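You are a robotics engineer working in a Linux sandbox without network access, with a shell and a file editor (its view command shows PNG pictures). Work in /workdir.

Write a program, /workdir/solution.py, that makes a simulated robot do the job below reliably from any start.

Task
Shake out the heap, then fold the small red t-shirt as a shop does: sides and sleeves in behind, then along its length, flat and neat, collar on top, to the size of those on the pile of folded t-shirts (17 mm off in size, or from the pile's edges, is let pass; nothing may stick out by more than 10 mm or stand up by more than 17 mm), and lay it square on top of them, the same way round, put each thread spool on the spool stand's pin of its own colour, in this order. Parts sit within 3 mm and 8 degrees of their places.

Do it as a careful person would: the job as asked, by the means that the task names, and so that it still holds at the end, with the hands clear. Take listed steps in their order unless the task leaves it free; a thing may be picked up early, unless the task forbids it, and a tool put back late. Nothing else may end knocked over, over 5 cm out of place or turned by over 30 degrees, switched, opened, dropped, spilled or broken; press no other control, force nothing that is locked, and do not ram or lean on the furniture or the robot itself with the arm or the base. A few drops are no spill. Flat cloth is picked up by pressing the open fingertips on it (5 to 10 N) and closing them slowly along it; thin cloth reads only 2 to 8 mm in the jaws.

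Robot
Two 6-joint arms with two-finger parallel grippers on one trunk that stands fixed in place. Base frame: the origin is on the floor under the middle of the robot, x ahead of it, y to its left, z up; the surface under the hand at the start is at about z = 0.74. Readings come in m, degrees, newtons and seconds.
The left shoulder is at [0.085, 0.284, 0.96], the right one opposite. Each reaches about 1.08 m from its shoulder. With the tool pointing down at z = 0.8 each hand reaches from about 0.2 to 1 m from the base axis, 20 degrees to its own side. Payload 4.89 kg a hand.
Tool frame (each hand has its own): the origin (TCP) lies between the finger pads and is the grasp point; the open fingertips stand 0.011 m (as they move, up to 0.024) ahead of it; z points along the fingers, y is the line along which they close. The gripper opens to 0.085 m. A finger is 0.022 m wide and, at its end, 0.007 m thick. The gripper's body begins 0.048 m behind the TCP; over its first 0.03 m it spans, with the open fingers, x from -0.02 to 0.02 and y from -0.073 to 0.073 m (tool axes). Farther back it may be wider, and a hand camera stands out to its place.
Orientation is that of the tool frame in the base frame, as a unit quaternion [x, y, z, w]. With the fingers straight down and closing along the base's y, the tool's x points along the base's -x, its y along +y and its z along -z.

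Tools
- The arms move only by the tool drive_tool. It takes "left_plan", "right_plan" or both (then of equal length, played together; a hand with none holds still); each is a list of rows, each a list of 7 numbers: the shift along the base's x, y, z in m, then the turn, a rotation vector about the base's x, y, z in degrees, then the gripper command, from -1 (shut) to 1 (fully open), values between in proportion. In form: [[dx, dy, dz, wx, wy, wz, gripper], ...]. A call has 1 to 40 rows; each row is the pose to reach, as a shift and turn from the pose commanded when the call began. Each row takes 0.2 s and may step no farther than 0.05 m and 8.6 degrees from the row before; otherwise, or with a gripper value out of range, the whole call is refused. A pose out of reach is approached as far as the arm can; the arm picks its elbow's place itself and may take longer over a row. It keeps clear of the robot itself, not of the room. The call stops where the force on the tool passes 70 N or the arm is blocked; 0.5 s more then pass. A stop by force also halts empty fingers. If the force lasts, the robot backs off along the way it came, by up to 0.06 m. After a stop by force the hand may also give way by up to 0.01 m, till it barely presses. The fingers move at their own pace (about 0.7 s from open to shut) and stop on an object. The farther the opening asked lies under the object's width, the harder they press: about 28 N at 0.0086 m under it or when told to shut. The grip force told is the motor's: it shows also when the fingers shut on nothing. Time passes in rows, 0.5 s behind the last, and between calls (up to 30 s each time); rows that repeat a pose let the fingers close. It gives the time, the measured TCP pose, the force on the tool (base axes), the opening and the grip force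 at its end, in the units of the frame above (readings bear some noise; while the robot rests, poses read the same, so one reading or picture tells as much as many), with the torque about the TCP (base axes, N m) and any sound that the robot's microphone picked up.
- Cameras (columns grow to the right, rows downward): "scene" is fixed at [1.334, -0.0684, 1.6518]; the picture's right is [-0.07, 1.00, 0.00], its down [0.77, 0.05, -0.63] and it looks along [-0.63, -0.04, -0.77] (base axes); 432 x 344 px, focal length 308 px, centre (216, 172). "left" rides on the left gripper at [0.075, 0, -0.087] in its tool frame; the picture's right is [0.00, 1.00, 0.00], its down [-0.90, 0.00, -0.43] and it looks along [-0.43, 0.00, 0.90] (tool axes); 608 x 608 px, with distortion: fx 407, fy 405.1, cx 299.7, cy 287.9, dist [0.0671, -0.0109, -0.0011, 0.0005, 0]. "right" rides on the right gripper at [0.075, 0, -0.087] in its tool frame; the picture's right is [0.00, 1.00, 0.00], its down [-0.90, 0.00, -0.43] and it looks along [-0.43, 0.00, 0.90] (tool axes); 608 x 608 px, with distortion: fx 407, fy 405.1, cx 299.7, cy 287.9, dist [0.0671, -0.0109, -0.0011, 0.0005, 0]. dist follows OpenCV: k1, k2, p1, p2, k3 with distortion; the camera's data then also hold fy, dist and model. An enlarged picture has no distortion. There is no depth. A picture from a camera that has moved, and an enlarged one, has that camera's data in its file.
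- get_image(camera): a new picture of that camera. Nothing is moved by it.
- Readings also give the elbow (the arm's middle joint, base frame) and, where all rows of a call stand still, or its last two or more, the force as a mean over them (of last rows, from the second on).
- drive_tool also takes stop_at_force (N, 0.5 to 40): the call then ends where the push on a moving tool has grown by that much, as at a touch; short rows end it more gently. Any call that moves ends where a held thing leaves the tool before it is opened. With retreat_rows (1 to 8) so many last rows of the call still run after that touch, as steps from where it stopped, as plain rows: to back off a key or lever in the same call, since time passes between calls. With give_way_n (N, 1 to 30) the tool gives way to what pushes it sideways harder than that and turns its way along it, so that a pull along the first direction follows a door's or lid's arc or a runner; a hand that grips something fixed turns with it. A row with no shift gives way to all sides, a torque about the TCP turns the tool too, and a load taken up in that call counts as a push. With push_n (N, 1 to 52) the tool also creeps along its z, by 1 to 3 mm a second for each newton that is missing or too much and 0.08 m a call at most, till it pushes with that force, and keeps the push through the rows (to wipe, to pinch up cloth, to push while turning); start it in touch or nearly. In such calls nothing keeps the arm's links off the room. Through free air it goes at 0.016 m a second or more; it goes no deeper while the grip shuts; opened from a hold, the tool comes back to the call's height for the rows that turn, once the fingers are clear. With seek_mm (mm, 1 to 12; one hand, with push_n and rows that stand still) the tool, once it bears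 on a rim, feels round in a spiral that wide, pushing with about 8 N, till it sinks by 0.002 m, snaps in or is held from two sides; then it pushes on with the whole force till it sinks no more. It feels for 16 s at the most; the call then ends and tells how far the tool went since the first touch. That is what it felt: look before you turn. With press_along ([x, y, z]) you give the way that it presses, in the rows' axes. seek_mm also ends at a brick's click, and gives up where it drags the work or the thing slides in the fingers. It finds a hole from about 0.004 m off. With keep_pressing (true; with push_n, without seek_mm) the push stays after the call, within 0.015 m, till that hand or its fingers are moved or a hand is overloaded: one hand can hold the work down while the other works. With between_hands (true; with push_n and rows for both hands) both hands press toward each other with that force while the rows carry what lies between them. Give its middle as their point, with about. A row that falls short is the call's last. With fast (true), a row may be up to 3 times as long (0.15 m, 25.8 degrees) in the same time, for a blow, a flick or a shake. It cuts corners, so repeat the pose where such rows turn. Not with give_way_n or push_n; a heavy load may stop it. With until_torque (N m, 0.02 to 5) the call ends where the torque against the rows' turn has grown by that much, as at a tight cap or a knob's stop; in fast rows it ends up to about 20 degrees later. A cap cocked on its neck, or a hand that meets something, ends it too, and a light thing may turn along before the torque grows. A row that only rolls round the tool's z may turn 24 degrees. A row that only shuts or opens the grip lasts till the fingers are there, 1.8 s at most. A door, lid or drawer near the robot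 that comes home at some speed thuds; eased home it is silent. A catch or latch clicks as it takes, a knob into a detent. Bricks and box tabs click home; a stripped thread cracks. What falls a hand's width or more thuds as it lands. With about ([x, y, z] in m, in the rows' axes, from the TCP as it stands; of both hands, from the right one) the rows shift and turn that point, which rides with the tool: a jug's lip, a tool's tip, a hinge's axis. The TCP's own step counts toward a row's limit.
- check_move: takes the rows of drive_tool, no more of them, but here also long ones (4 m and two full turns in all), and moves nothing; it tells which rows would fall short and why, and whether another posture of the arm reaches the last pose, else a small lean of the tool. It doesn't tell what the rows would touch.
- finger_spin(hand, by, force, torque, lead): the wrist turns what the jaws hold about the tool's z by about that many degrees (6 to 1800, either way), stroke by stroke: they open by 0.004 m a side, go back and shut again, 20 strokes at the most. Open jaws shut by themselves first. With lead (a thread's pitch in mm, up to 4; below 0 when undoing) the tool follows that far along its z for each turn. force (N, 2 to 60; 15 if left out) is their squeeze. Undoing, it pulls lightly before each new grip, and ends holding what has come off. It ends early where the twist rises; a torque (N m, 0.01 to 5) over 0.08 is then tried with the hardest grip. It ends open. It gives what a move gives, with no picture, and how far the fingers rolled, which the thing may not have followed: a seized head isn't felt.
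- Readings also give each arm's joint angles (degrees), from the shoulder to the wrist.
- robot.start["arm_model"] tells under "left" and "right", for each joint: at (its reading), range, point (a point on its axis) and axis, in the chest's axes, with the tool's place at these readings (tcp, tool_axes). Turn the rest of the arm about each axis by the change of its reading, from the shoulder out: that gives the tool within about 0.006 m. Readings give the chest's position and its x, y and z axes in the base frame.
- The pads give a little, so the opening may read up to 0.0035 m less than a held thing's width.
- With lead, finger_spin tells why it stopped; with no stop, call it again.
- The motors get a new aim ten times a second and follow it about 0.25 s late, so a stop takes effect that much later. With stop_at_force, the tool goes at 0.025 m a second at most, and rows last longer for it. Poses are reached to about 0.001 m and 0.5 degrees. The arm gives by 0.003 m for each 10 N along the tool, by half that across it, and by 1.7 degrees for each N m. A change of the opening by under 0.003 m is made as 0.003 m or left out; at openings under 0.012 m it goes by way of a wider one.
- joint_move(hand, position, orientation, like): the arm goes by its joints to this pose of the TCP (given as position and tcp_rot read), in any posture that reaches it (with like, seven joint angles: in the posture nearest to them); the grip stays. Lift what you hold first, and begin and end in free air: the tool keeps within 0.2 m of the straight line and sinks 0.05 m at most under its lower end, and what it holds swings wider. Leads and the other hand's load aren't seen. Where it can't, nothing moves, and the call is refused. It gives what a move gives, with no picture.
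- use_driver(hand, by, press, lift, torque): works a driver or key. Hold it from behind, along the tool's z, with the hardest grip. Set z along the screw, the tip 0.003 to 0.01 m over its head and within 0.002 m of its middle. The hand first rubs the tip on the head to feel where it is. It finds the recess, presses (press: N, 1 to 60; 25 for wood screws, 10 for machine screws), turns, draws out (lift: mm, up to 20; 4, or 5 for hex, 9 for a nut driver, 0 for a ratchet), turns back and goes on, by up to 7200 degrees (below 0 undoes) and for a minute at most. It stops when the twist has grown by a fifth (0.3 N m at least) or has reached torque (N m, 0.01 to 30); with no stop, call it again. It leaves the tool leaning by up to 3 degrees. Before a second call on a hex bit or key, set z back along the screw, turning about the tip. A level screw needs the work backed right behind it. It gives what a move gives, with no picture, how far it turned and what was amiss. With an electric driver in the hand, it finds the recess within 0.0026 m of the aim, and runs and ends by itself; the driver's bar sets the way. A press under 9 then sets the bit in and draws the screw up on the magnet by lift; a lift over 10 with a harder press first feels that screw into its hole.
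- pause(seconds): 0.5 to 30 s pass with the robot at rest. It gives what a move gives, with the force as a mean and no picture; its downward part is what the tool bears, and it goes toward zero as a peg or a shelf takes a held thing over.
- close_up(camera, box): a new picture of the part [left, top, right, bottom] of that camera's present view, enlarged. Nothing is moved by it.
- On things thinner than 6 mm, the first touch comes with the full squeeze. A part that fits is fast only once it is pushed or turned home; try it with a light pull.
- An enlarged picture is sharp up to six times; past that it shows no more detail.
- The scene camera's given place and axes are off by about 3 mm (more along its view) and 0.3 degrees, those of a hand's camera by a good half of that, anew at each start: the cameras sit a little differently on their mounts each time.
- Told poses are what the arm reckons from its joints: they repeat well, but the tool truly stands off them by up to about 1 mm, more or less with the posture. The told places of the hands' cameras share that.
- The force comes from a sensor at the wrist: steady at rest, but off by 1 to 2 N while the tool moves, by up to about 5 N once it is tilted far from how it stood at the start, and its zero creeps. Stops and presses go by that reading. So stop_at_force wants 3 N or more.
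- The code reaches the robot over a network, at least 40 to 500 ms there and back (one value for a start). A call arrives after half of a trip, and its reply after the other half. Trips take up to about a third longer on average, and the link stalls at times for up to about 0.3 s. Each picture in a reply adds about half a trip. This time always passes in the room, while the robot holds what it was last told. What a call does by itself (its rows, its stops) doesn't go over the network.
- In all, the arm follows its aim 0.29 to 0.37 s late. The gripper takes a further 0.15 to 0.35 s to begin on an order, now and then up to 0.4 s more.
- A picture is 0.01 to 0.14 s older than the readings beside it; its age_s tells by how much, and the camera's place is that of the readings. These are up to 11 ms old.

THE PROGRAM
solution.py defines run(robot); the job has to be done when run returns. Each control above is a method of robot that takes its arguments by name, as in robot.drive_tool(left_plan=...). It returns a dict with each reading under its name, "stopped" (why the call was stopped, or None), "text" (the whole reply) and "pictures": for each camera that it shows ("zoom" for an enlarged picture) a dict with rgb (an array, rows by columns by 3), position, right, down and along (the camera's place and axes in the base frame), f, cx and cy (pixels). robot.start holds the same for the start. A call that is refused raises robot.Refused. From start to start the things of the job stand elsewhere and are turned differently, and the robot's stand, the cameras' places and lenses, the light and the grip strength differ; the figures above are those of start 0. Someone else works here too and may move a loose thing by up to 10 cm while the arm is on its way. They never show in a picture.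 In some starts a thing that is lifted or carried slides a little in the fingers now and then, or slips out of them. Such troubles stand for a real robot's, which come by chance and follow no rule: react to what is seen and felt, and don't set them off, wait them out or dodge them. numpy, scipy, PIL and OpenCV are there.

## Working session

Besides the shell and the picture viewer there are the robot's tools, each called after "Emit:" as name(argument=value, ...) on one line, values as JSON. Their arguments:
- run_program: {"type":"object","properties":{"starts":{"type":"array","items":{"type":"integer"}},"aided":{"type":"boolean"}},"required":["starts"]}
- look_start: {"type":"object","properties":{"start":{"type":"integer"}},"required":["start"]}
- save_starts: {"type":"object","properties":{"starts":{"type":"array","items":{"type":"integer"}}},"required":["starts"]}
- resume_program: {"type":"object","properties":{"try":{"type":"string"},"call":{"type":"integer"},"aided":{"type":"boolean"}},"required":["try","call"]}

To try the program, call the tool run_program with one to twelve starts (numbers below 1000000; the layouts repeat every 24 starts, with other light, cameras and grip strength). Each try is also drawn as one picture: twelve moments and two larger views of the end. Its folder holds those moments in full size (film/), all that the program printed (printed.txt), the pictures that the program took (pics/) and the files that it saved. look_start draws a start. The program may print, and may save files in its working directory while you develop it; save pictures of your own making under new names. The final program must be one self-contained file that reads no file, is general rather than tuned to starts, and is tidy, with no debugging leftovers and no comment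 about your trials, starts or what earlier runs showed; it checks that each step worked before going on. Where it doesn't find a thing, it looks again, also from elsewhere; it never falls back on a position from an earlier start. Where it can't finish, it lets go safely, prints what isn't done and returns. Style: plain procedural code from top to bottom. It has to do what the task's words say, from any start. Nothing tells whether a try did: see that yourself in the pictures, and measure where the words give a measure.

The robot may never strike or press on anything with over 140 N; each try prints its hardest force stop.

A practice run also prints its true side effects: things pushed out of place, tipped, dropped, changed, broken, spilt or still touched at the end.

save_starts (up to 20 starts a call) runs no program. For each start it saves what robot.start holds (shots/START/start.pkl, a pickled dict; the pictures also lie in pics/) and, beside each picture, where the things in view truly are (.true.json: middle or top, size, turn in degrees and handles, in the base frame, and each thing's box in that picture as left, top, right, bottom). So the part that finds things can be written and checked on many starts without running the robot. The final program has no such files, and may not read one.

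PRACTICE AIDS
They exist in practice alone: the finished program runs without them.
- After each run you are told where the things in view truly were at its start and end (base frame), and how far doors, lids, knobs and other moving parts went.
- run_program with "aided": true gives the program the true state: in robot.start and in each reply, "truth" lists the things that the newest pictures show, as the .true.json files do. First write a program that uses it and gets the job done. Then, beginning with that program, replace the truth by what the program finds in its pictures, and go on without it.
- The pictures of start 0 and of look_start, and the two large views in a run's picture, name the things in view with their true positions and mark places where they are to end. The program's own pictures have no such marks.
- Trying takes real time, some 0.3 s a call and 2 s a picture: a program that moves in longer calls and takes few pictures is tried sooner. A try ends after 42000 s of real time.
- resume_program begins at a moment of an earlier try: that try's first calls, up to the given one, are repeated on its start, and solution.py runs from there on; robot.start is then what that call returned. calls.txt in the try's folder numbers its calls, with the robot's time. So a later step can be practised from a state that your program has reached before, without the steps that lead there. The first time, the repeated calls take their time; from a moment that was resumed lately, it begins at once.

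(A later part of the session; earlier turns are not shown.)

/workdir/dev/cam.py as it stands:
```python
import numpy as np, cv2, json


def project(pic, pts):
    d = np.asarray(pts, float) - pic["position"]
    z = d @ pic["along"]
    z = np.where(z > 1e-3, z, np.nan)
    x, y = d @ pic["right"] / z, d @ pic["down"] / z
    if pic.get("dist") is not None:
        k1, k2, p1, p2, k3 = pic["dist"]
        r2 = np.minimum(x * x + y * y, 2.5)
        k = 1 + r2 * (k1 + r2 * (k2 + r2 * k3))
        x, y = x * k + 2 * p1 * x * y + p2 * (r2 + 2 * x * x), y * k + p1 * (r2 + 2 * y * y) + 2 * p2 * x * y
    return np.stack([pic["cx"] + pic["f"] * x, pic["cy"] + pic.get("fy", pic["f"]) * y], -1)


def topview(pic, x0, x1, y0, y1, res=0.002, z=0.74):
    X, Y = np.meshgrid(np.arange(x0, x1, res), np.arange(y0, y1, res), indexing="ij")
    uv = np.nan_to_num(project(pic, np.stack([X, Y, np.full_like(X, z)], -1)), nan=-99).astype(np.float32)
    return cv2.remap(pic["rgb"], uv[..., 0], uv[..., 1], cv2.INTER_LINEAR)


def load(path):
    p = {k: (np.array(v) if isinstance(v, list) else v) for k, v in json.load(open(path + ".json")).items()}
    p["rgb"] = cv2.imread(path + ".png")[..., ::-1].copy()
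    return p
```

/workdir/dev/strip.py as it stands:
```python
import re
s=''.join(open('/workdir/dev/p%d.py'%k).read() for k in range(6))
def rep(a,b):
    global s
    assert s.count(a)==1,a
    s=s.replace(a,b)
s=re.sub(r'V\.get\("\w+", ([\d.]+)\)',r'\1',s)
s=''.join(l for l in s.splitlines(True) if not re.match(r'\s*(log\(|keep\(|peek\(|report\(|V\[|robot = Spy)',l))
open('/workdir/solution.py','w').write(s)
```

View /workdir/view/t33a.png

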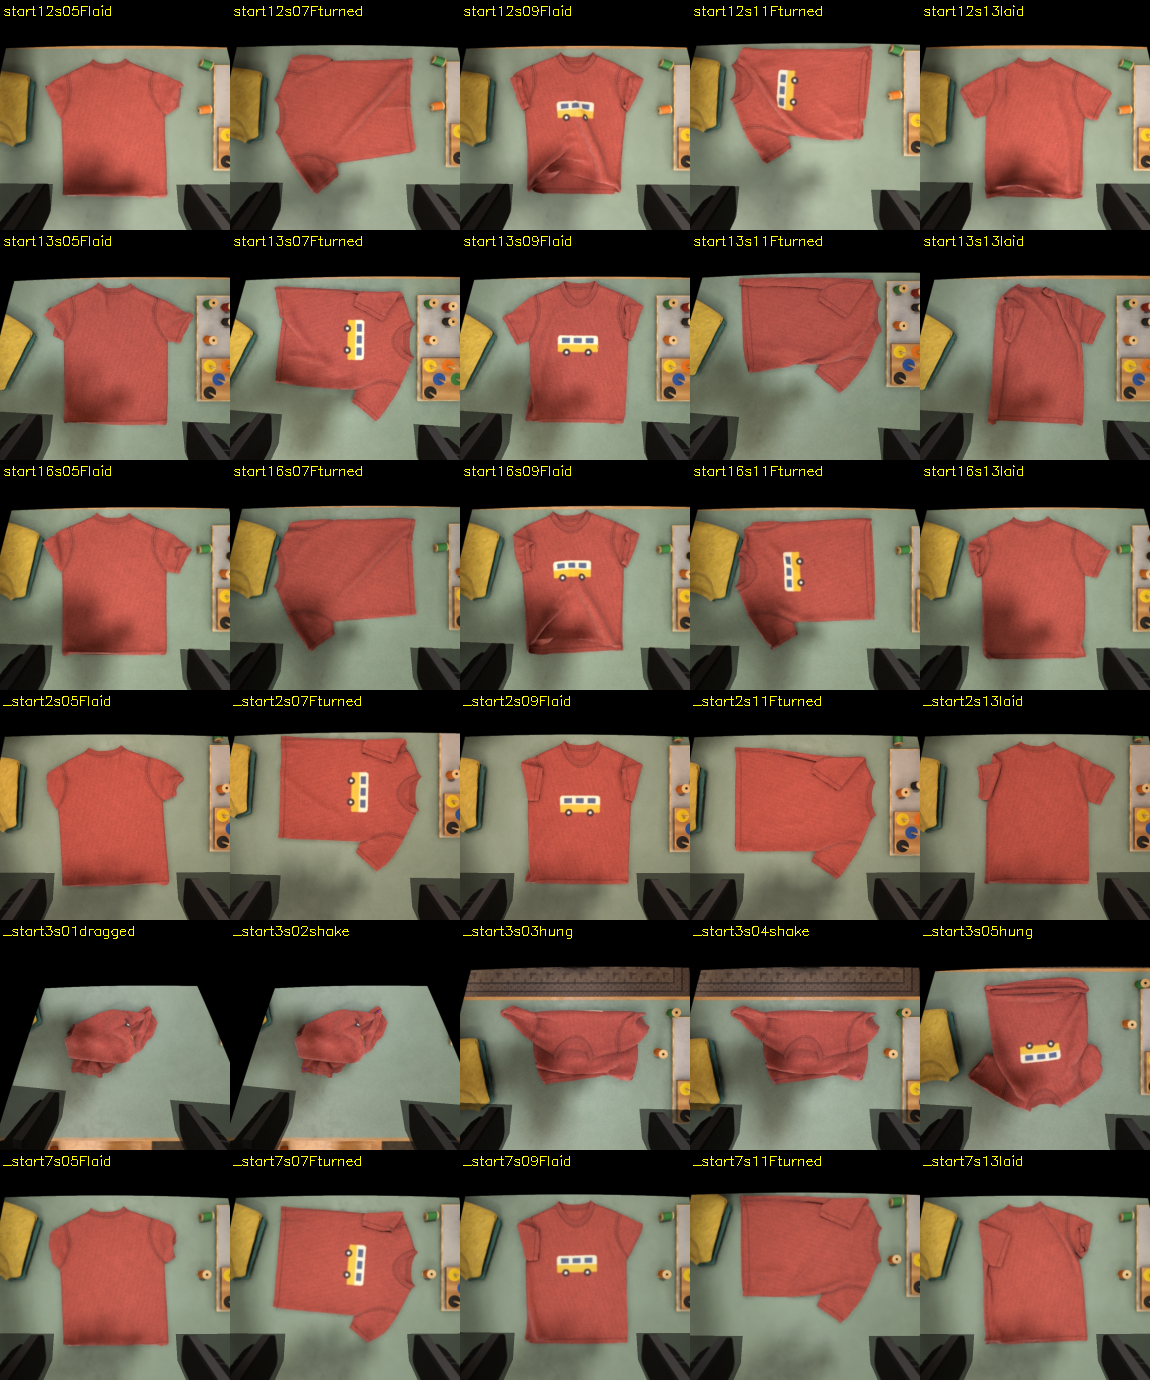

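```bash
cd /workdir && python3 dev/strip.py && grep -nE "V\.|V\[|log\(\"|peek|truth|keep\(" solution.py; python3 -c "import ast;ast.parse(open('solution.py').read())"; cp solution.py dev/final_d.py; md5sum solution.py; wc -l solution.py; diff dev/final_c.py dev/final_d.py; awk 'length>130' solution.py | wc -l
```

```text
50e7eb5ad374c472f75781fbd3993d75  solution.py
1408 solution.py
520a521
>         expect(all(np.linalg.norm(aim[hand][:3] - p[:3]) < 0.04 for hand, p in spots.items()), "a hand did not get to the shirt")
625c626,627
<     grips = {hand: reaching(hand, spots[hand], z, bearing(-SIDE[hand] * v), width) for hand in HANDS}
---
>     turn = max(wrap(bearing(v) - 90), -75)
>     grips = {hand: reaching(hand, spots[hand], z, turn - 90 * SIDE[hand], width) for hand in HANDS}
637c639
<     """Lift the shirt by two corners, shake it at this height and lay it down with the held edge nearest."""
---
>     """Lift the shirt by two corners (the left hand's first), shake it and lay it down with the held edge nearest."""
639c641
<     spots = {hand: inside(shirt, tip) for hand, tip in zip(HANDS, sorted(corners, key=lambda tip: -tip[1]))}
---
>     spots = {hand: inside(shirt, tip, 0.014 + np.clip(tip[1] - room["left"] + 0.012, 0, 0.02)) for hand, tip in zip(HANDS, corners)}
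719a722,731
> def side_corners(room, shirt, hem):
>     """Hem and shoulder of one side, to turn the shirt by: in the order that brings the hem within both hands' reach."""
>     side = left_of(hem) * np.sign(hem[0])
>     tip = corner(shirt, hem + side)
>     inward = np.maximum((tip - shirt["edge"]) @ side - 0.005, 0)
>     shoulder = shirt["edge"][(shirt["edge"] @ hem + 2 * inward).argmin()]
>     left_reaches_across = np.linalg.norm(room["collar"] + [0.35, -0.2] - base["left"][:2]) < 0.985
>     return [shoulder, tip] if left_reaches_across else [tip, shoulder]
> 
> 
733,734c745,746
<     elif hem is not None:  # by one side, to turn it round
<         return shake_out(room, shirt, ends_of(clear, left_of(hem)), 0.45), "turned"
---
>     elif hem is not None:
>         return shake_out(room, shirt, side_corners(room, clear, hem), 0.45), "turned"
737c749
<     return shake_out(room, shirt, corners, 0.35 if last == "dragged" else 0.45), "hung"
---
>     return shake_out(room, shirt, sorted(corners, key=lambda tip: -tip[1]), 0.35 if last == "dragged" else 0.45), "hung"
899c911
<     """The shirt on the pile: its box, its outline about the pile's middle, and what shows of print, creases and pile."""
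---
>     """The shirt on the pile: its box, its outline about the pile's middle, and what shows of print, creases and layers."""
903,905c915,917
<     ahead, aside = ((shirt["xy"] - stack["centre"]) @ stack[way] for way in ("u", "v"))
<     red, hull = red_mask(shirt), np.zeros(shirt["mask"].shape, np.uint8)
<     cv2.fillConvexPoly(hull, cv2.convexHull(cv2.findNonZero(shirt["mask"].astype(np.uint8))), 1)
---
>     ahead, aside = (shirt["xy"] - stack["centre"]) @ stack["u"], np.abs((shirt["xy"] - stack["centre"]) @ stack["v"])
>     red, hull = (red_mask(shirt) & shirt["mask"]).astype(np.uint8), np.zeros(shirt["mask"].shape, np.uint8)
>     cv2.fillConvexPoly(hull, cv2.convexHull(cv2.findNonZero(red)), 1)
907,908c919,922
<     creases = (cv2.erode((red & shirt["mask"]).astype(np.uint8), disc(6)) > 0) & (np.abs(ahead) < 0.048) & (shade > 0.15)
<     printed = (cv2.erode(hull, disc(10)) > 0) & ~red & (ahead < 0)
---
>     printed = (cv2.erode(hull, disc(10)) > red) & (ahead < 0)
>     creases = (cv2.erode(red, disc(6)) > 0) & (np.abs(ahead) < 0.048) & (shade > 0.15)
>     steps = (cv2.erode(red, disc(9)) > 0) & (np.abs(ahead - 0.01) < 0.06) & (aside > 0.06) & (shade > 0.12)
>     dents = (cv2.erode(hull, disc(12)) > shirt["mask"]) & (ahead > -0.02) & (aside > 0.055)
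911,912c925,927
<                  print=area(printed, shirt), chest=stack["length"] / 2 - ahead[printed & (np.abs(aside) < 0.01)].max(initial=-1),
<                  creases=area(creases, shirt), bare=largest(beside & yellow_mask(shirt), shirt, 0.009).any())
---
>                  print=area(printed, shirt), chest=stack["length"] / 2 - ahead[printed & (aside < 0.01)].max(initial=-1),
>                  creases=area(creases, shirt), ragged=area(steps, shirt) > 0.00009 or dents.any(),
>                  bare=largest(beside & yellow_mask(shirt), shirt, 0.009).any())
1008a1024
>     expect(not stack["ragged"], "a layer sticks out at the shirt's side")
1
```

Emit:
run_program(starts=[124,125,126,127,128,129,130,131,132,133,146,147])

```text
start 124: the program ran to its end; ended at 496 s after 249 calls; force stops 0; side effects: none; picture: runs/034_start124/film.png
truly, at the start (base frame, m): small red t-shirt middle [0.877, -0.44, 0.772], its own corners (two of the hem, then the upper outer ends) [[0.798, -0.43, 0.741], [0.871, -0.436, 0.741], [0.907, -0.547, 0.741], [0.837, -0.354, 0.741]], the middle of its top edge [0.955, -0.478, 0.745], 21% lying open; red thread spool middle [0.449, 0.214, 0.767], turned 82.0 degrees; orange thread spool middle [0.523, 0.13, 0.758], turned 138.0 degrees; yellow thread spool middle [0.523, 0.361, 0.752], turned -173.0 degrees; green thread spool middle [0.448, 0.169, 0.767], turned 11.0 degrees; blue thread spool middle [0.489, 0.345, 0.752], turned 171.0 degrees; purple thread spool middle [0.577, 0.296, 0.767], turned 90.0 degrees; black thread spool middle [0.507, 0.205, 0.767], turned 9.0 degrees; grey sewing board middle [0.605, 0.24, 0.744], turned -90.0 degrees; spool stand middle [0.697, 0.24, 0.77],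 turned -90.0 degrees
truly, at the end (base frame, m): small red t-shirt middle [0.551, -0.503, 0.793], its own corners (two of the hem, then the upper outer ends) [[0.637, -0.495, 0.786], [0.619, -0.521, 0.786], [0.6, -0.452, 0.79], [0.594, -0.575, 0.795]], the middle of its top edge [0.665, -0.533, 0.783], 27% lying open; red thread spool middle [0.657, 0.295, 0.781], turned 36.0 degrees; orange thread spool middle [0.657, 0.24, 0.781], turned 145.0 degrees; yellow thread spool middle [0.657, 0.187, 0.781], turned 172.0 degrees; green thread spool middle [0.697, 0.268, 0.781], turned 11.0 degrees; blue thread spool middle [0.697, 0.214, 0.781], turned -152.0 degrees; purple thread spool middle [0.737, 0.294, 0.781], turned 90.0 degrees; black thread spool middle [0.737, 0.186, 0.781], turned 8.0 degrees; grey sewing board middle [0.605, 0.24, 0.744], turned -90.0 degrees; spool stand middle [0.697, 0.24, 0.77], turned -90.0 degrees; folded t-shirt middle [0.559, -0.503, 0.771], turned -100.0 degrees; folded t-shirt middle [0.569, -0.506, 0.75], turned -102.0 degrees
Done.

start 125: the program ran to its end; ended at 514 s after 242 calls; force stops 0; side effects: none; picture: runs/034_start125/film.png
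truly, at the start (base frame, m): small red t-shirt middle [0.797, -0.331, 0.772], its own corners (two of the hem, then the upper outer ends) [[0.72, -0.311, 0.741], [0.791, -0.326, 0.741], [0.814, -0.44, 0.741], [0.767, -0.241, 0.741]], the middle of its top edge [0.87, -0.378, 0.745], 21% lying open; red thread spool middle [0.341, 0.349, 0.767], turned 38.0 degrees; orange thread spool middle [0.475, 0.268, 0.752], turned -11.0 degrees; yellow thread spool middle [0.423, 0.446, 0.767], turned 90.0 degrees; green thread spool middle [0.316, 0.28, 0.752], turned 130.0 degrees; blue thread spool middle [0.345, 0.465, 0.767], turned -18.0 degrees; purple thread spool middle [0.477, 0.446, 0.767], turned 90.0 degrees; black thread spool middle [0.423, 0.39, 0.767], turned 90.0 degrees; grey sewing board middle [0.505, 0.39, 0.744], turned -90.0 degrees; spool stand middle [0.597, 0.39, 0.77], turned -90.0 degrees; folded t-shirt middle [0.52, -0.34, 0.771], turned -81.0 degrees; folded t-shirt middle [0.531, -0.329, 0.75], turned -84.0 degrees
truly, at the end (base frame, m): small red t-shirt middle [0.506, -0.337, 0.797], its own corners (two of the hem, then the upper outer ends) [[0.601, -0.285, 0.788], [0.607, -0.336, 0.785], [0.495, -0.293, 0.791], [0.533, -0.357, 0.809]], the middle of its top edge [0.616, -0.339, 0.784], 26% lying open; red thread spool middle [0.556, 0.444, 0.781], turned -52.0 degrees; orange thread spool middle [0.558, 0.39, 0.781], turned -36.0 degrees; yellow thread spool middle [0.557, 0.336, 0.781], turned 90.0 degrees; green thread spool middle [0.598, 0.417, 0.781], turned 108.0 degrees; blue thread spool middle [0.597, 0.363, 0.781], turned 72.0 degrees; purple thread spool middle [0.637, 0.444, 0.781], turned 90.0 degrees; black thread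 spool middle [0.638, 0.335, 0.781], turned 90.0 degrees; folded t-shirt middle [0.52, -0.34, 0.771], turned -81.0 degrees; grey sewing board middle [0.505, 0.39, 0.744], turned -90.0 degrees; spool stand middle [0.597, 0.39, 0.77], turned -90.0 degrees; folded t-shirt middle [0.531, -0.329, 0.75], turned -84.0 degrees
Done.

start 126: the program ran to its end; ended at 612 s after 250 calls; force stops 0; side effects: none; picture: runs/034_start126/film.png
truly, at the start (base frame, m): small red t-shirt middle [0.943, -0.499, 0.772], its own corners (two of the hem, then the upper outer ends) [[0.864, -0.505, 0.741], [0.936, -0.495, 0.741], [0.994, -0.596, 0.741], [0.886, -0.423, 0.741]], the middle of its top edge [1.027, -0.52, 0.745], 20% lying open; red thread spool middle [0.461, 0.191, 0.752], turned 87.0 degrees; orange thread spool middle [0.658, 0.131, 0.752], turned -173.0 degrees; yellow thread spool middle [0.573, 0.296, 0.767], turned 90.0 degrees; green thread spool middle [0.543, 0.167, 0.767], turned 170.0 degrees; blue thread spool middle [0.529, 0.257, 0.767], turned 102.0 degrees; purple thread spool middle [0.611, 0.311, 0.767], turned -93.0 degrees; black thread spool middle [0.573, 0.24, 0.767], turned 90.0 degrees; grey sewing board middle [0.655, 0.24, 0.744], turned -90.0 degrees; spool stand middle [0.747, 0.24, 0.77], turned -90.0 degrees; folded t-shirt middle [0.639, -0.467, 0.771], turned -96.0 degrees; folded t-shirt middle [0.649, -0.469, 0.75], turned -99.0 degrees
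truly, at the end (base frame, m): small red t-shirt middle [0.625, -0.466, 0.794], its own corners (two of the hem, then the upper outer ends) [[0.73, -0.424, 0.795], [0.718, -0.476, 0.79], [0.664, -0.414, 0.793], [0.661, -0.525, 0.803]], the middle of its top edge [0.738, -0.486, 0.783], 27% lying open; red thread spool middle [0.707, 0.294, 0.781], turned -77.0 degrees; orange thread spool middle [0.707, 0.24, 0.781], turned 175.0 degrees; yellow thread spool middle [0.707, 0.187, 0.781], turned 90.0 degrees; green thread spool middle [0.747, 0.267, 0.781], turned 171.0 degrees; blue thread spool middle [0.748, 0.213, 0.781], turned 104.0 degrees; purple thread spool middle [0.787, 0.294, 0.781], turned -93.0 degrees; black thread spool middle [0.787, 0.186, 0.781], turned 74.0 degrees; grey sewing board middle [0.655, 0.24, 0.744], turned -90.0 degrees; spool stand middle [0.747, 0.24, 0.77], turned -90.0 degrees; folded t-shirt middle [0.639, -0.467, 0.771], turned -96.0 degrees; folded t-shirt middle [0.649, -0.469, 0.75], turned -99.0 degrees
Done.

start 127: the program ran to its end; ended at 523 s after 242 calls; force stops 0; side effects: none; picture: runs/034_start127/film.png
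truly, at the start (base frame, m): small red t-shirt middle [0.772, -0.478, 0.772], its own corners (two of the hem, then the upper outer ends) [[0.693, -0.472, 0.741], [0.766, -0.474, 0.741], [0.808, -0.583, 0.741], [0.728, -0.395, 0.741]], the middle of its top edge [0.852, -0.512, 0.745], 21% lying open; red thread spool middle [0.385, 0.273, 0.767], turned -91.0 degrees; orange thread spool middle [0.554, 0.161, 0.758], turned -13.0 degrees; yellow thread spool middle [0.423, 0.346, 0.767], turned 90.0 degrees; green thread spool middle [0.377, 0.17, 0.752], turned -173.0 degrees; blue thread spool middle [0.346, 0.346, 0.767], turned -46.0 degrees; purple thread spool middle [0.477, 0.405, 0.752], turned 3.0 degrees; black thread spool middle [0.439, 0.275, 0.767], turned 169.0 degrees; grey sewing board middle [0.505, 0.29, 0.744], turned -90.0 degrees; spool stand middle [0.597, 0.29, 0.77], turned -90.0 degrees
truly, at the end (base frame, m): small red t-shirt middle [0.437, -0.453, 0.794], its own corners (two of the hem, then the upper outer ends) [[0.525, -0.467, 0.786], [0.518, -0.492, 0.786], [0.476, -0.412, 0.799], [0.449, -0.51, 0.797]], the middle of its top edge [0.544, -0.499, 0.783], 27% lying open; red thread spool middle [0.558, 0.344, 0.781], turned -91.0 degrees; orange thread spool middle [0.557, 0.29, 0.781], turned -12.0 degrees; yellow thread spool middle [0.558, 0.236, 0.781], turned 90.0 degrees; green thread spool middle [0.597, 0.317, 0.781], turned 108.0 degrees; blue thread spool middle [0.597, 0.263, 0.781], turned -45.0 degrees; purple thread spool middle [0.637, 0.343, 0.781], turned -144.0 degrees; black thread spool middle [0.637, 0.236, 0.781], turned 170.0 degrees; folded t-shirt middle [0.453, -0.453, 0.771], turned -111.0 degrees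; grey sewing board middle [0.505, 0.29, 0.744], turned -90.0 degrees; spool stand middle [0.597, 0.29, 0.77], turned -90.0 degrees; folded t-shirt middle [0.463, -0.449, 0.75], turned -114.0 degrees
Done.

start 128: the program ran to its end; ended at 574 s after 252 calls; force stops 0; side effects: none; picture: runs/034_start128/film.png
truly, at the start (base frame, m): small red t-shirt middle [1.026, -0.41, 0.772], its own corners (two of the hem, then the upper outer ends) [[0.951, -0.437, 0.741], [1.019, -0.409, 0.741], [1.101, -0.491, 0.741], [0.952, -0.351, 0.741]], the middle of its top edge [1.113, -0.409, 0.745], 20% lying open; red thread spool middle [0.546, 0.28, 0.767], turned 31.0 degrees; orange thread spool middle [0.682, 0.164, 0.758], turned -25.0 degrees; yellow thread spool middle [0.632, 0.368, 0.767], turned -9.0 degrees; green thread spool middle [0.541, 0.213, 0.767], turned 66.0 degrees; blue thread spool middle [0.564, 0.333, 0.767], turned 93.0 degrees; purple thread spool middle [0.677, 0.346, 0.767], turned 90.0 degrees; black thread spool middle [0.622, 0.269, 0.767], turned 128.0 degrees; folded t-shirt middle [0.666, -0.422, 0.771], turned -107.0 degrees; grey sewing board middle [0.705, 0.29, 0.744], turned -90.0 degrees; folded t-shirt middle [0.675, -0.421, 0.75], turned -109.0 degrees; spool stand middle [0.797, 0.29, 0.77], turned -90.0 degrees
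truly, at the end (base frame, m): small red t-shirt middle [0.656, -0.42, 0.793], its own corners (two of the hem, then the upper outer ends) [[0.754, -0.408, 0.787], [0.745, -0.439, 0.793], [0.708, -0.381, 0.791], [0.686, -0.489, 0.798]], the middle of its top edge [0.758, -0.467, 0.785], 28% lying open; red thread spool middle [0.758, 0.343, 0.781], turned 34.0 degrees; orange thread spool middle [0.758, 0.288, 0.781], turned -23.0 degrees; yellow thread spool middle [0.759, 0.235, 0.781], turned -8.0 degrees; green thread spool middle [0.797, 0.316, 0.781], turned 66.0 degrees; blue thread spool middle [0.798, 0.262, 0.781], turned 93.0 degrees; purple thread spool middle [0.838, 0.343, 0.781], turned 90.0 degrees; black thread spool middle [0.838, 0.236, 0.781], turned -108.0 degrees; grey sewing board middle [0.705, 0.29, 0.744], turned -90.0 degrees; spool stand middle [0.798, 0.289, 0.77], turned -90.0 degrees; folded t-shirt middle [0.666, -0.422, 0.771], turned -107.0 degrees; folded t-shirt middle [0.675, -0.421, 0.75], turned -109.0 degrees
Done.

start 129: the program ran to its end; ended at 632 s after 273 calls; force stops 0; side effects: none; picture: runs/034_start129/film.png
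truly, at the start (base frame, m): small red t-shirt middle [0.846, -0.639, 0.772], its own corners (two of the hem, then the upper outer ends) [[0.767, -0.635, 0.741], [0.84, -0.635, 0.741], [0.884, -0.743, 0.741], [0.8, -0.557, 0.741]], the middle of its top edge [0.927, -0.671, 0.745], 21% lying open; red thread spool middle [0.36, 0.137, 0.752], turned 94.0 degrees; orange thread spool middle [0.579, 0.014, 0.758], turned 126.0 degrees; yellow thread spool middle [0.473, 0.196, 0.767], turned 90.0 degrees; green thread spool middle [0.404, 0.089, 0.767], turned -138.0 degrees; blue thread spool middle [0.415, 0.224, 0.767], turned -48.0 degrees; purple thread spool middle [0.527, 0.196, 0.767], turned 90.0 degrees; black thread spool middle [0.484, 0.112, 0.767], turned -101.0 degrees; grey sewing board middle [0.555, 0.14, 0.744], turned -90.0 degrees; spool stand middle [0.647, 0.14, 0.77], turned -90.0 degrees; folded t-shirt middle [0.52, -0.608, 0.771], turned -66.0 degrees; folded t-shirt middle [0.528, -0.601, 0.75], turned -69.0 degrees
truly, at the end (base frame, m): small red t-shirt middle [0.501, -0.621, 0.795], its own corners (two of the hem, then the upper outer ends) [[0.58, -0.565, 0.787], [0.595, -0.586, 0.789], [0.507, -0.568, 0.794], [0.544, -0.678, 0.793]], the middle of its top edge [0.606, -0.571, 0.787], 25% lying open; red thread spool middle [0.608, 0.193, 0.781], turned 57.0 degrees; orange thread spool middle [0.608, 0.14, 0.781], turned 126.0 degrees; yellow thread spool middle [0.607, 0.086, 0.781], turned 90.0 degrees; green thread spool middle [0.648, 0.167, 0.781], turned -142.0 degrees; blue thread spool middle [0.648, 0.113, 0.781], turned -48.0 degrees; purple thread spool middle [0.688, 0.193, 0.781], turned 90.0 degrees; black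 thread spool middle [0.687, 0.086, 0.781], turned -102.0 degrees; folded t-shirt middle [0.522, -0.607, 0.771], turned -66.0 degrees; grey sewing board middle [0.555, 0.14, 0.744], turned -90.0 degrees; spool stand middle [0.647, 0.14, 0.77], turned -90.0 degrees; folded t-shirt middle [0.528, -0.601, 0.75], turned -69.0 degrees
Done.

start 130: the program ran to its end; ended at 599 s after 246 calls; force stops 0; side effects: none; picture: runs/034_start130/film.png
truly, at the start (base frame, m): small red t-shirt middle [0.926, -0.414, 0.772], its own corners (two of the hem, then the upper outer ends) [[0.848, -0.427, 0.741], [0.919, -0.412, 0.741], [0.985, -0.508, 0.741], [0.864, -0.343, 0.741]], the middle of its top edge [1.012, -0.429, 0.745], 21% lying open; red thread spool middle [0.468, 0.34, 0.767], turned 90.0 degrees; orange thread spool middle [0.517, 0.215, 0.758], turned 126.0 degrees; yellow thread spool middle [0.523, 0.455, 0.752], turned -170.0 degrees; green thread spool middle [0.43, 0.222, 0.752], turned -18.0 degrees; blue thread spool middle [0.481, 0.398, 0.767], turned -97.0 degrees; purple thread spool middle [0.577, 0.396, 0.767], turned 90.0 degrees; black thread spool middle [0.514, 0.29, 0.767], turned -142.0 degrees; grey sewing board middle [0.605, 0.34, 0.744], turned -90.0 degrees; spool stand middle [0.697, 0.34, 0.77], turned -90.0 degrees; folded t-shirt middle [0.577, -0.367, 0.771], turned -82.0 degrees; folded t-shirt middle [0.589, -0.357, 0.75], turned -85.0 degrees
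truly, at the end (base frame, m): small red t-shirt middle [0.566, -0.366, 0.794], its own corners (two of the hem, then the upper outer ends) [[0.658, -0.308, 0.787], [0.678, -0.365, 0.786], [0.593, -0.317, 0.791], [0.596, -0.413, 0.804]], the middle of its top edge [0.674, -0.34, 0.785], 27% lying open; red thread spool middle [0.657, 0.394, 0.781], turned 90.0 degrees; orange thread spool middle [0.658, 0.34, 0.781], turned 126.0 degrees; yellow thread spool middle [0.658, 0.287, 0.781], turned 35.0 degrees; green thread spool middle [0.697, 0.368, 0.781], turned -37.0 degrees; blue thread spool middle [0.697, 0.314, 0.781], turned -97.0 degrees; purple thread spool middle [0.737, 0.394, 0.781], turned 90.0 degrees; black thread spool middle [0.737, 0.287, 0.781], turned -143.0 degrees; grey sewing board middle [0.605, 0.34, 0.744], turned -90.0 degrees; spool stand middle [0.697, 0.34, 0.77], turned -90.0 degrees; folded t-shirt middle [0.577, -0.368, 0.771], turned -83.0 degrees; folded t-shirt middle [0.589, -0.357, 0.75], turned -85.0 degrees
Done.

start 131: the program ran to its end; ended at 564 s after 250 calls; force stops 0; side effects: none; picture: runs/034_start131/film.png
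truly, at the start (base frame, m): small red t-shirt middle [1.0, -0.393, 0.772], its own corners (two of the hem, then the upper outer ends) [[0.926, -0.42, 0.741], [0.993, -0.392, 0.741], [1.076, -0.474, 0.741], [0.926, -0.335, 0.741]], the middle of its top edge [1.087, -0.391, 0.745], 21% lying open; red thread spool middle [0.568, 0.34, 0.767], turned 90.0 degrees; orange thread spool middle [0.657, 0.226, 0.752], turned -178.0 degrees; yellow thread spool middle [0.623, 0.396, 0.767], turned 90.0 degrees; green thread spool middle [0.568, 0.284, 0.767], turned 90.0 degrees; blue thread spool middle [0.545, 0.388, 0.767], turned 173.0 degrees; purple thread spool middle [0.681, 0.412, 0.767], turned 26.0 degrees; black thread spool middle [0.623, 0.34, 0.767], turned 90.0 degrees; grey sewing board middle [0.705, 0.34, 0.744], turned -90.0 degrees; spool stand middle [0.797, 0.34, 0.77], turned -90.0 degrees
truly, at the end (base frame, m): small red t-shirt middle [0.639, -0.404, 0.793], its own corners (two of the hem, then the upper outer ends) [[0.741, -0.377, 0.786], [0.71, -0.397, 0.788], [0.683, -0.34, 0.795], [0.68, -0.471, 0.793]], the middle of its top edge [0.756, -0.402, 0.783], 26% lying open; red thread spool middle [0.757, 0.394, 0.781], turned 90.0 degrees; orange thread spool middle [0.758, 0.339, 0.781], turned 38.0 degrees; yellow thread spool middle [0.758, 0.286, 0.781], turned 90.0 degrees; green thread spool middle [0.797, 0.366, 0.781], turned 90.0 degrees; blue thread spool middle [0.797, 0.312, 0.781], turned -180.0 degrees; purple thread spool middle [0.838, 0.393, 0.781], turned 27.0 degrees; black thread spool middle [0.838, 0.285, 0.781], turned 86.0 degrees; grey sewing board middle [0.705, 0.34, 0.744], turned -90.0 degrees; spool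 stand middle [0.797, 0.339, 0.77], turned -90.0 degrees; folded t-shirt middle [0.649, -0.409, 0.771], turned -92.0 degrees; folded t-shirt middle [0.659, -0.408, 0.75], turned -95.0 degrees
Done.

start 132: the program ran to its end; ended at 583 s after 270 calls; force stops 0; side effects: none; picture: runs/034_start132/film.png
truly, at the start (base frame, m): small red t-shirt middle [0.983, -0.452, 0.772], its own corners (two of the hem, then the upper outer ends) [[0.905, -0.466, 0.741], [0.976, -0.45, 0.741], [1.043, -0.545, 0.741], [0.92, -0.382, 0.741]], the middle of its top edge [1.069, -0.466, 0.745], 21% lying open; red thread spool middle [0.518, 0.24, 0.767], turned 90.0 degrees; orange thread spool middle [0.63, 0.123, 0.752], turned -171.0 degrees; yellow thread spool middle [0.573, 0.296, 0.767], turned 90.0 degrees; green thread spool middle [0.489, 0.128, 0.752], turned 162.0 degrees; blue thread spool middle [0.518, 0.296, 0.767], turned 90.0 degrees; purple thread spool middle [0.613, 0.359, 0.752], turned -172.0 degrees; black thread spool middle [0.573, 0.24, 0.767], turned 90.0 degrees; grey sewing board middle [0.655, 0.24, 0.744], turned -90.0 degrees; spool stand middle [0.747, 0.24, 0.77], turned -90.0 degrees; folded t-shirt middle [0.627, -0.501, 0.771], turned -96.0 degrees; folded t-shirt middle [0.637, -0.504, 0.75], turned -98.0 degrees
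truly, at the end (base frame, m): small red t-shirt middle [0.616, -0.502, 0.795], its own corners (two of the hem, then the upper outer ends) [[0.697, -0.493, 0.788], [0.702, -0.507, 0.794], [0.644, -0.451, 0.799], [0.674, -0.553, 0.802]], the middle of its top edge [0.73, -0.513, 0.783], 27% lying open; red thread spool middle [0.708, 0.293, 0.781], turned 90.0 degrees; orange thread spool middle [0.707, 0.239, 0.781], turned -74.0 degrees; yellow thread spool middle [0.708, 0.186, 0.781], turned 90.0 degrees; green thread spool middle [0.747, 0.267, 0.781], turned -144.0 degrees; blue thread spool middle [0.747, 0.212, 0.781], turned 92.0 degrees; purple thread spool middle [0.787, 0.294, 0.781], turned 142.0 degrees; black thread spool middle [0.787, 0.186, 0.781], turned 90.0 degrees; grey sewing board middle [0.655, 0.24, 0.744], turned -90.0 degrees; spool stand middle [0.747, 0.24, 0.77], turned -90.0 degrees; folded t-shirt middle [0.622, -0.502, 0.771], turned -95.0 degrees; folded t-shirt middle [0.636, -0.504, 0.75], turned -98.0 degrees
Done.

start 133: the program ran to its end; ended at 835 s after 437 calls; force stops 0; side effects: none; picture: runs/034_start133/film.png
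truly, at the start (base frame, m): small red t-shirt middle [0.929, -0.277, 0.772], its own corners (two of the hem, then the upper outer ends) [[0.851, -0.263, 0.741], [0.923, -0.272, 0.741], [0.954, -0.384, 0.741], [0.893, -0.189, 0.741]], the middle of its top edge [1.005, -0.318, 0.745], 21% lying open; red thread spool middle [0.528, 0.39, 0.767], turned 23.0 degrees; orange thread spool middle [0.627, 0.334, 0.767], turned 90.0 degrees; yellow thread spool middle [0.588, 0.466, 0.767], turned 94.0 degrees; green thread spool middle [0.518, 0.334, 0.767], turned 90.0 degrees; blue thread spool middle [0.456, 0.467, 0.752], turned 97.0 degrees; purple thread spool middle [0.627, 0.446, 0.767], turned 90.0 degrees; black thread spool middle [0.573, 0.39, 0.767], turned 90.0 degrees; grey sewing board middle [0.655, 0.39, 0.744], turned -90.0 degrees; spool stand middle [0.747, 0.39, 0.77], turned -90.0 degrees; folded t-shirt middle [0.654, -0.317, 0.771], turned -119.0 degrees; folded t-shirt middle [0.663, -0.314, 0.75], turned -122.0 degrees
truly, at the end (base frame, m): small red t-shirt middle [0.648, -0.318, 0.795], its own corners (two of the hem, then the upper outer ends) [[0.732, -0.349, 0.791], [0.705, -0.408, 0.783], [0.696, -0.3, 0.79], [0.643, -0.369, 0.806]], the middle of its top edge [0.748, -0.364, 0.782], 27% lying open; red thread spool middle [0.707, 0.445, 0.781], turned 38.0 degrees; orange thread spool middle [0.663, 0.38, 0.761], turned 94.0 degrees; yellow thread spool middle [0.707, 0.337, 0.781], turned 95.0 degrees; green thread spool middle [0.747, 0.418, 0.781], turned 90.0 degrees; blue thread spool middle [0.746, 0.364, 0.781], turned 113.0 degrees; purple thread spool middle [0.787, 0.444, 0.781], turned 102.0 degrees; black thread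 spool middle [0.787, 0.337, 0.781], turned 45.0 degrees; grey sewing board middle [0.655, 0.39, 0.744], turned -90.0 degrees; folded t-shirt middle [0.65, -0.308, 0.771], turned -119.0 degrees; folded t-shirt middle [0.663, -0.313, 0.75], turned -122.0 degrees; spool stand middle [0.747, 0.391, 0.77], turned -90.0 degrees
Not done: the spools on their pins (these spools are not on their pins: orange).

start 146: the program ran to its end; ended at 497 s after 248 calls; force stops 0; side effects: none; picture: runs/034_start146/film.png
truly, at the start (base frame, m): small red t-shirt middle [0.798, -0.351, 0.772], its own corners (two of the hem, then the upper outer ends) [[0.724, -0.322, 0.741], [0.794, -0.345, 0.741], [0.803, -0.461, 0.741], [0.78, -0.258, 0.741]], the middle of its top edge [0.866, -0.406, 0.745], 20% lying open; red thread spool middle [0.346, 0.407, 0.767], turned -92.0 degrees; orange thread spool middle [0.477, 0.334, 0.767], turned 90.0 degrees; yellow thread spool middle [0.423, 0.446, 0.767], turned 90.0 degrees; green thread spool middle [0.311, 0.328, 0.752], turned -89.0 degrees; blue thread spool middle [0.345, 0.495, 0.752], turned 12.0 degrees; purple thread spool middle [0.477, 0.446, 0.767], turned 90.0 degrees; black thread spool middle [0.455, 0.378, 0.767], turned 111.0 degrees; spool stand middle [0.597, 0.39, 0.77], turned -90.0 degrees; grey sewing board middle [0.505, 0.39, 0.744], turned -90.0 degrees; folded t-shirt middle [0.492, -0.361, 0.771], turned -95.0 degrees
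truly, at the end (base frame, m): small red t-shirt middle [0.478, -0.361, 0.794], its own corners (two of the hem, then the upper outer ends) [[0.586, -0.324, 0.789], [0.559, -0.381, 0.798], [0.508, -0.305, 0.8], [0.489, -0.372, 0.795]], the middle of its top edge [0.584, -0.384, 0.786], 26% lying open; red thread spool middle [0.557, 0.443, 0.781], turned -110.0 degrees; orange thread spool middle [0.557, 0.389, 0.781], turned 106.0 degrees; yellow thread spool middle [0.557, 0.335, 0.781], turned 90.0 degrees; green thread spool middle [0.598, 0.417, 0.781], turned 2.0 degrees; blue thread spool middle [0.596, 0.362, 0.781], turned 77.0 degrees; purple thread spool middle [0.637, 0.443, 0.781], turned 90.0 degrees; black thread spool middle [0.637, 0.336, 0.781], turned 109.0 degrees; folded t-shirt middle [0.493, -0.361, 0.771], turned -95.0 degrees; grey sewing board middle [0.505, 0.39, 0.744], turned -90.0 degrees; spool stand middle [0.597, 0.389, 0.77], turned -90.0 degrees; folded t-shirt middle [0.502, -0.363, 0.75], turned -98.0 degrees
Done.

start 147: the program ran to its end; ended at 455 s after 210 calls; force stops 0; side effects: none; picture: runs/034_start147/film.png
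truly, at the start (base frame, m): small red t-shirt middle [1.033, -0.452, 0.772], its own corners (two of the hem, then the upper outer ends) [[0.956, -0.433, 0.741], [1.027, -0.447, 0.741], [1.051, -0.561, 0.741], [1.003, -0.362, 0.741]], the middle of its top edge [1.106, -0.498, 0.745], 20% lying open; red thread spool middle [0.618, 0.34, 0.767], turned 90.0 degrees; orange thread spool middle [0.7, 0.211, 0.758], turned -24.0 degrees; yellow thread spool middle [0.687, 0.417, 0.767], turned -72.0 degrees; green thread spool middle [0.578, 0.25, 0.758], turned -122.0 degrees; blue thread spool middle [0.618, 0.396, 0.767], turned 90.0 degrees; purple thread spool middle [0.727, 0.396, 0.767], turned 90.0 degrees; black thread spool middle [0.673, 0.34, 0.767], turned 90.0 degrees; grey sewing board middle [0.755, 0.34, 0.744], turned -90.0 degrees; folded t-shirt middle [0.771, -0.403, 0.771], turned -81.0 degrees; folded t-shirt middle [0.782, -0.391, 0.75], turned -83.0 degrees
truly, at the end (base frame, m): small red t-shirt middle [0.755, -0.4, 0.793], its own corners (two of the hem, then the upper outer ends) [[0.864, -0.329, 0.787], [0.849, -0.394, 0.789], [0.77, -0.344, 0.793], [0.773, -0.423, 0.795]], the middle of its top edge [0.86, -0.387, 0.79], 26% lying open; red thread spool middle [0.808, 0.393, 0.781], turned 90.0 degrees; orange thread spool middle [0.808, 0.34, 0.781], turned -24.0 degrees; yellow thread spool middle [0.808, 0.286, 0.781], turned -72.0 degrees; green thread spool middle [0.847, 0.367, 0.781], turned -122.0 degrees; blue thread spool middle [0.846, 0.313, 0.781], turned 90.0 degrees; purple thread spool middle [0.888, 0.394, 0.781], turned 90.0 degrees; black thread spool middle [0.887, 0.286, 0.781], turned 90.0 degrees; grey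 sewing board middle [0.755, 0.34, 0.744], turned -90.0 degrees; spool stand middle [0.847, 0.34, 0.77], turned -90.0 degrees
Done.
```

```bash
cd /workdir && python3 dev/judge.py 034
```

```text
124 pile 216x177 shirt 232x175 turn -1.2 over [12, 5, -3, 3] creases 0 looks 2 pics 18
125 pile 219x180 shirt 228x183 turn 1.3 over [2, 7, 3, 0] creases 0 looks 2 pics 18
126 pile 220x181 shirt 234x180 turn -0.6 over [5, 10, -2, 2] creases 0 looks 2 pics 18
127 pile 218x179 shirt 231x174 turn -2.5 over [2, 10, -9, 6] creases 0 looks 2 pics 18
128 pile 218x179 shirt 228x189 turn -0.1 over [3, 8, 4, 6] creases 0 looks 2 pics 18
129 pile 217x179 shirt 224x174 turn -2.8 over [-4, 7, -7, 0] creases 0 looks 4 pics 25
130 pile 218x179 shirt 229x181 turn 3.8 over [7, 9, 6, -2] creases 0 looks 3 pics 19
131 pile 218x179 shirt 233x173 turn 2.5 over [11, 6, 3, -6] creases 0 looks 2 pics 18
132 pile 220x181 shirt 231x179 turn 1.0 over [5, 6, -1, 0] creases 0 looks 3 pics 19
133 pile 218x179 shirt 229x179 turn 2.8 over [4, 6, 1, 3] creases 0 looks 4 pics 20
146 pile 219x180 shirt 226x181 turn 1.4 over [-1, 6, -7, 7] creases 0 looks 3 pics 20
147 pile 219x181 shirt 223x181 turn 2.3 over [-3, 4, 4, -2] creases 12 looks 2 pics 18
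```

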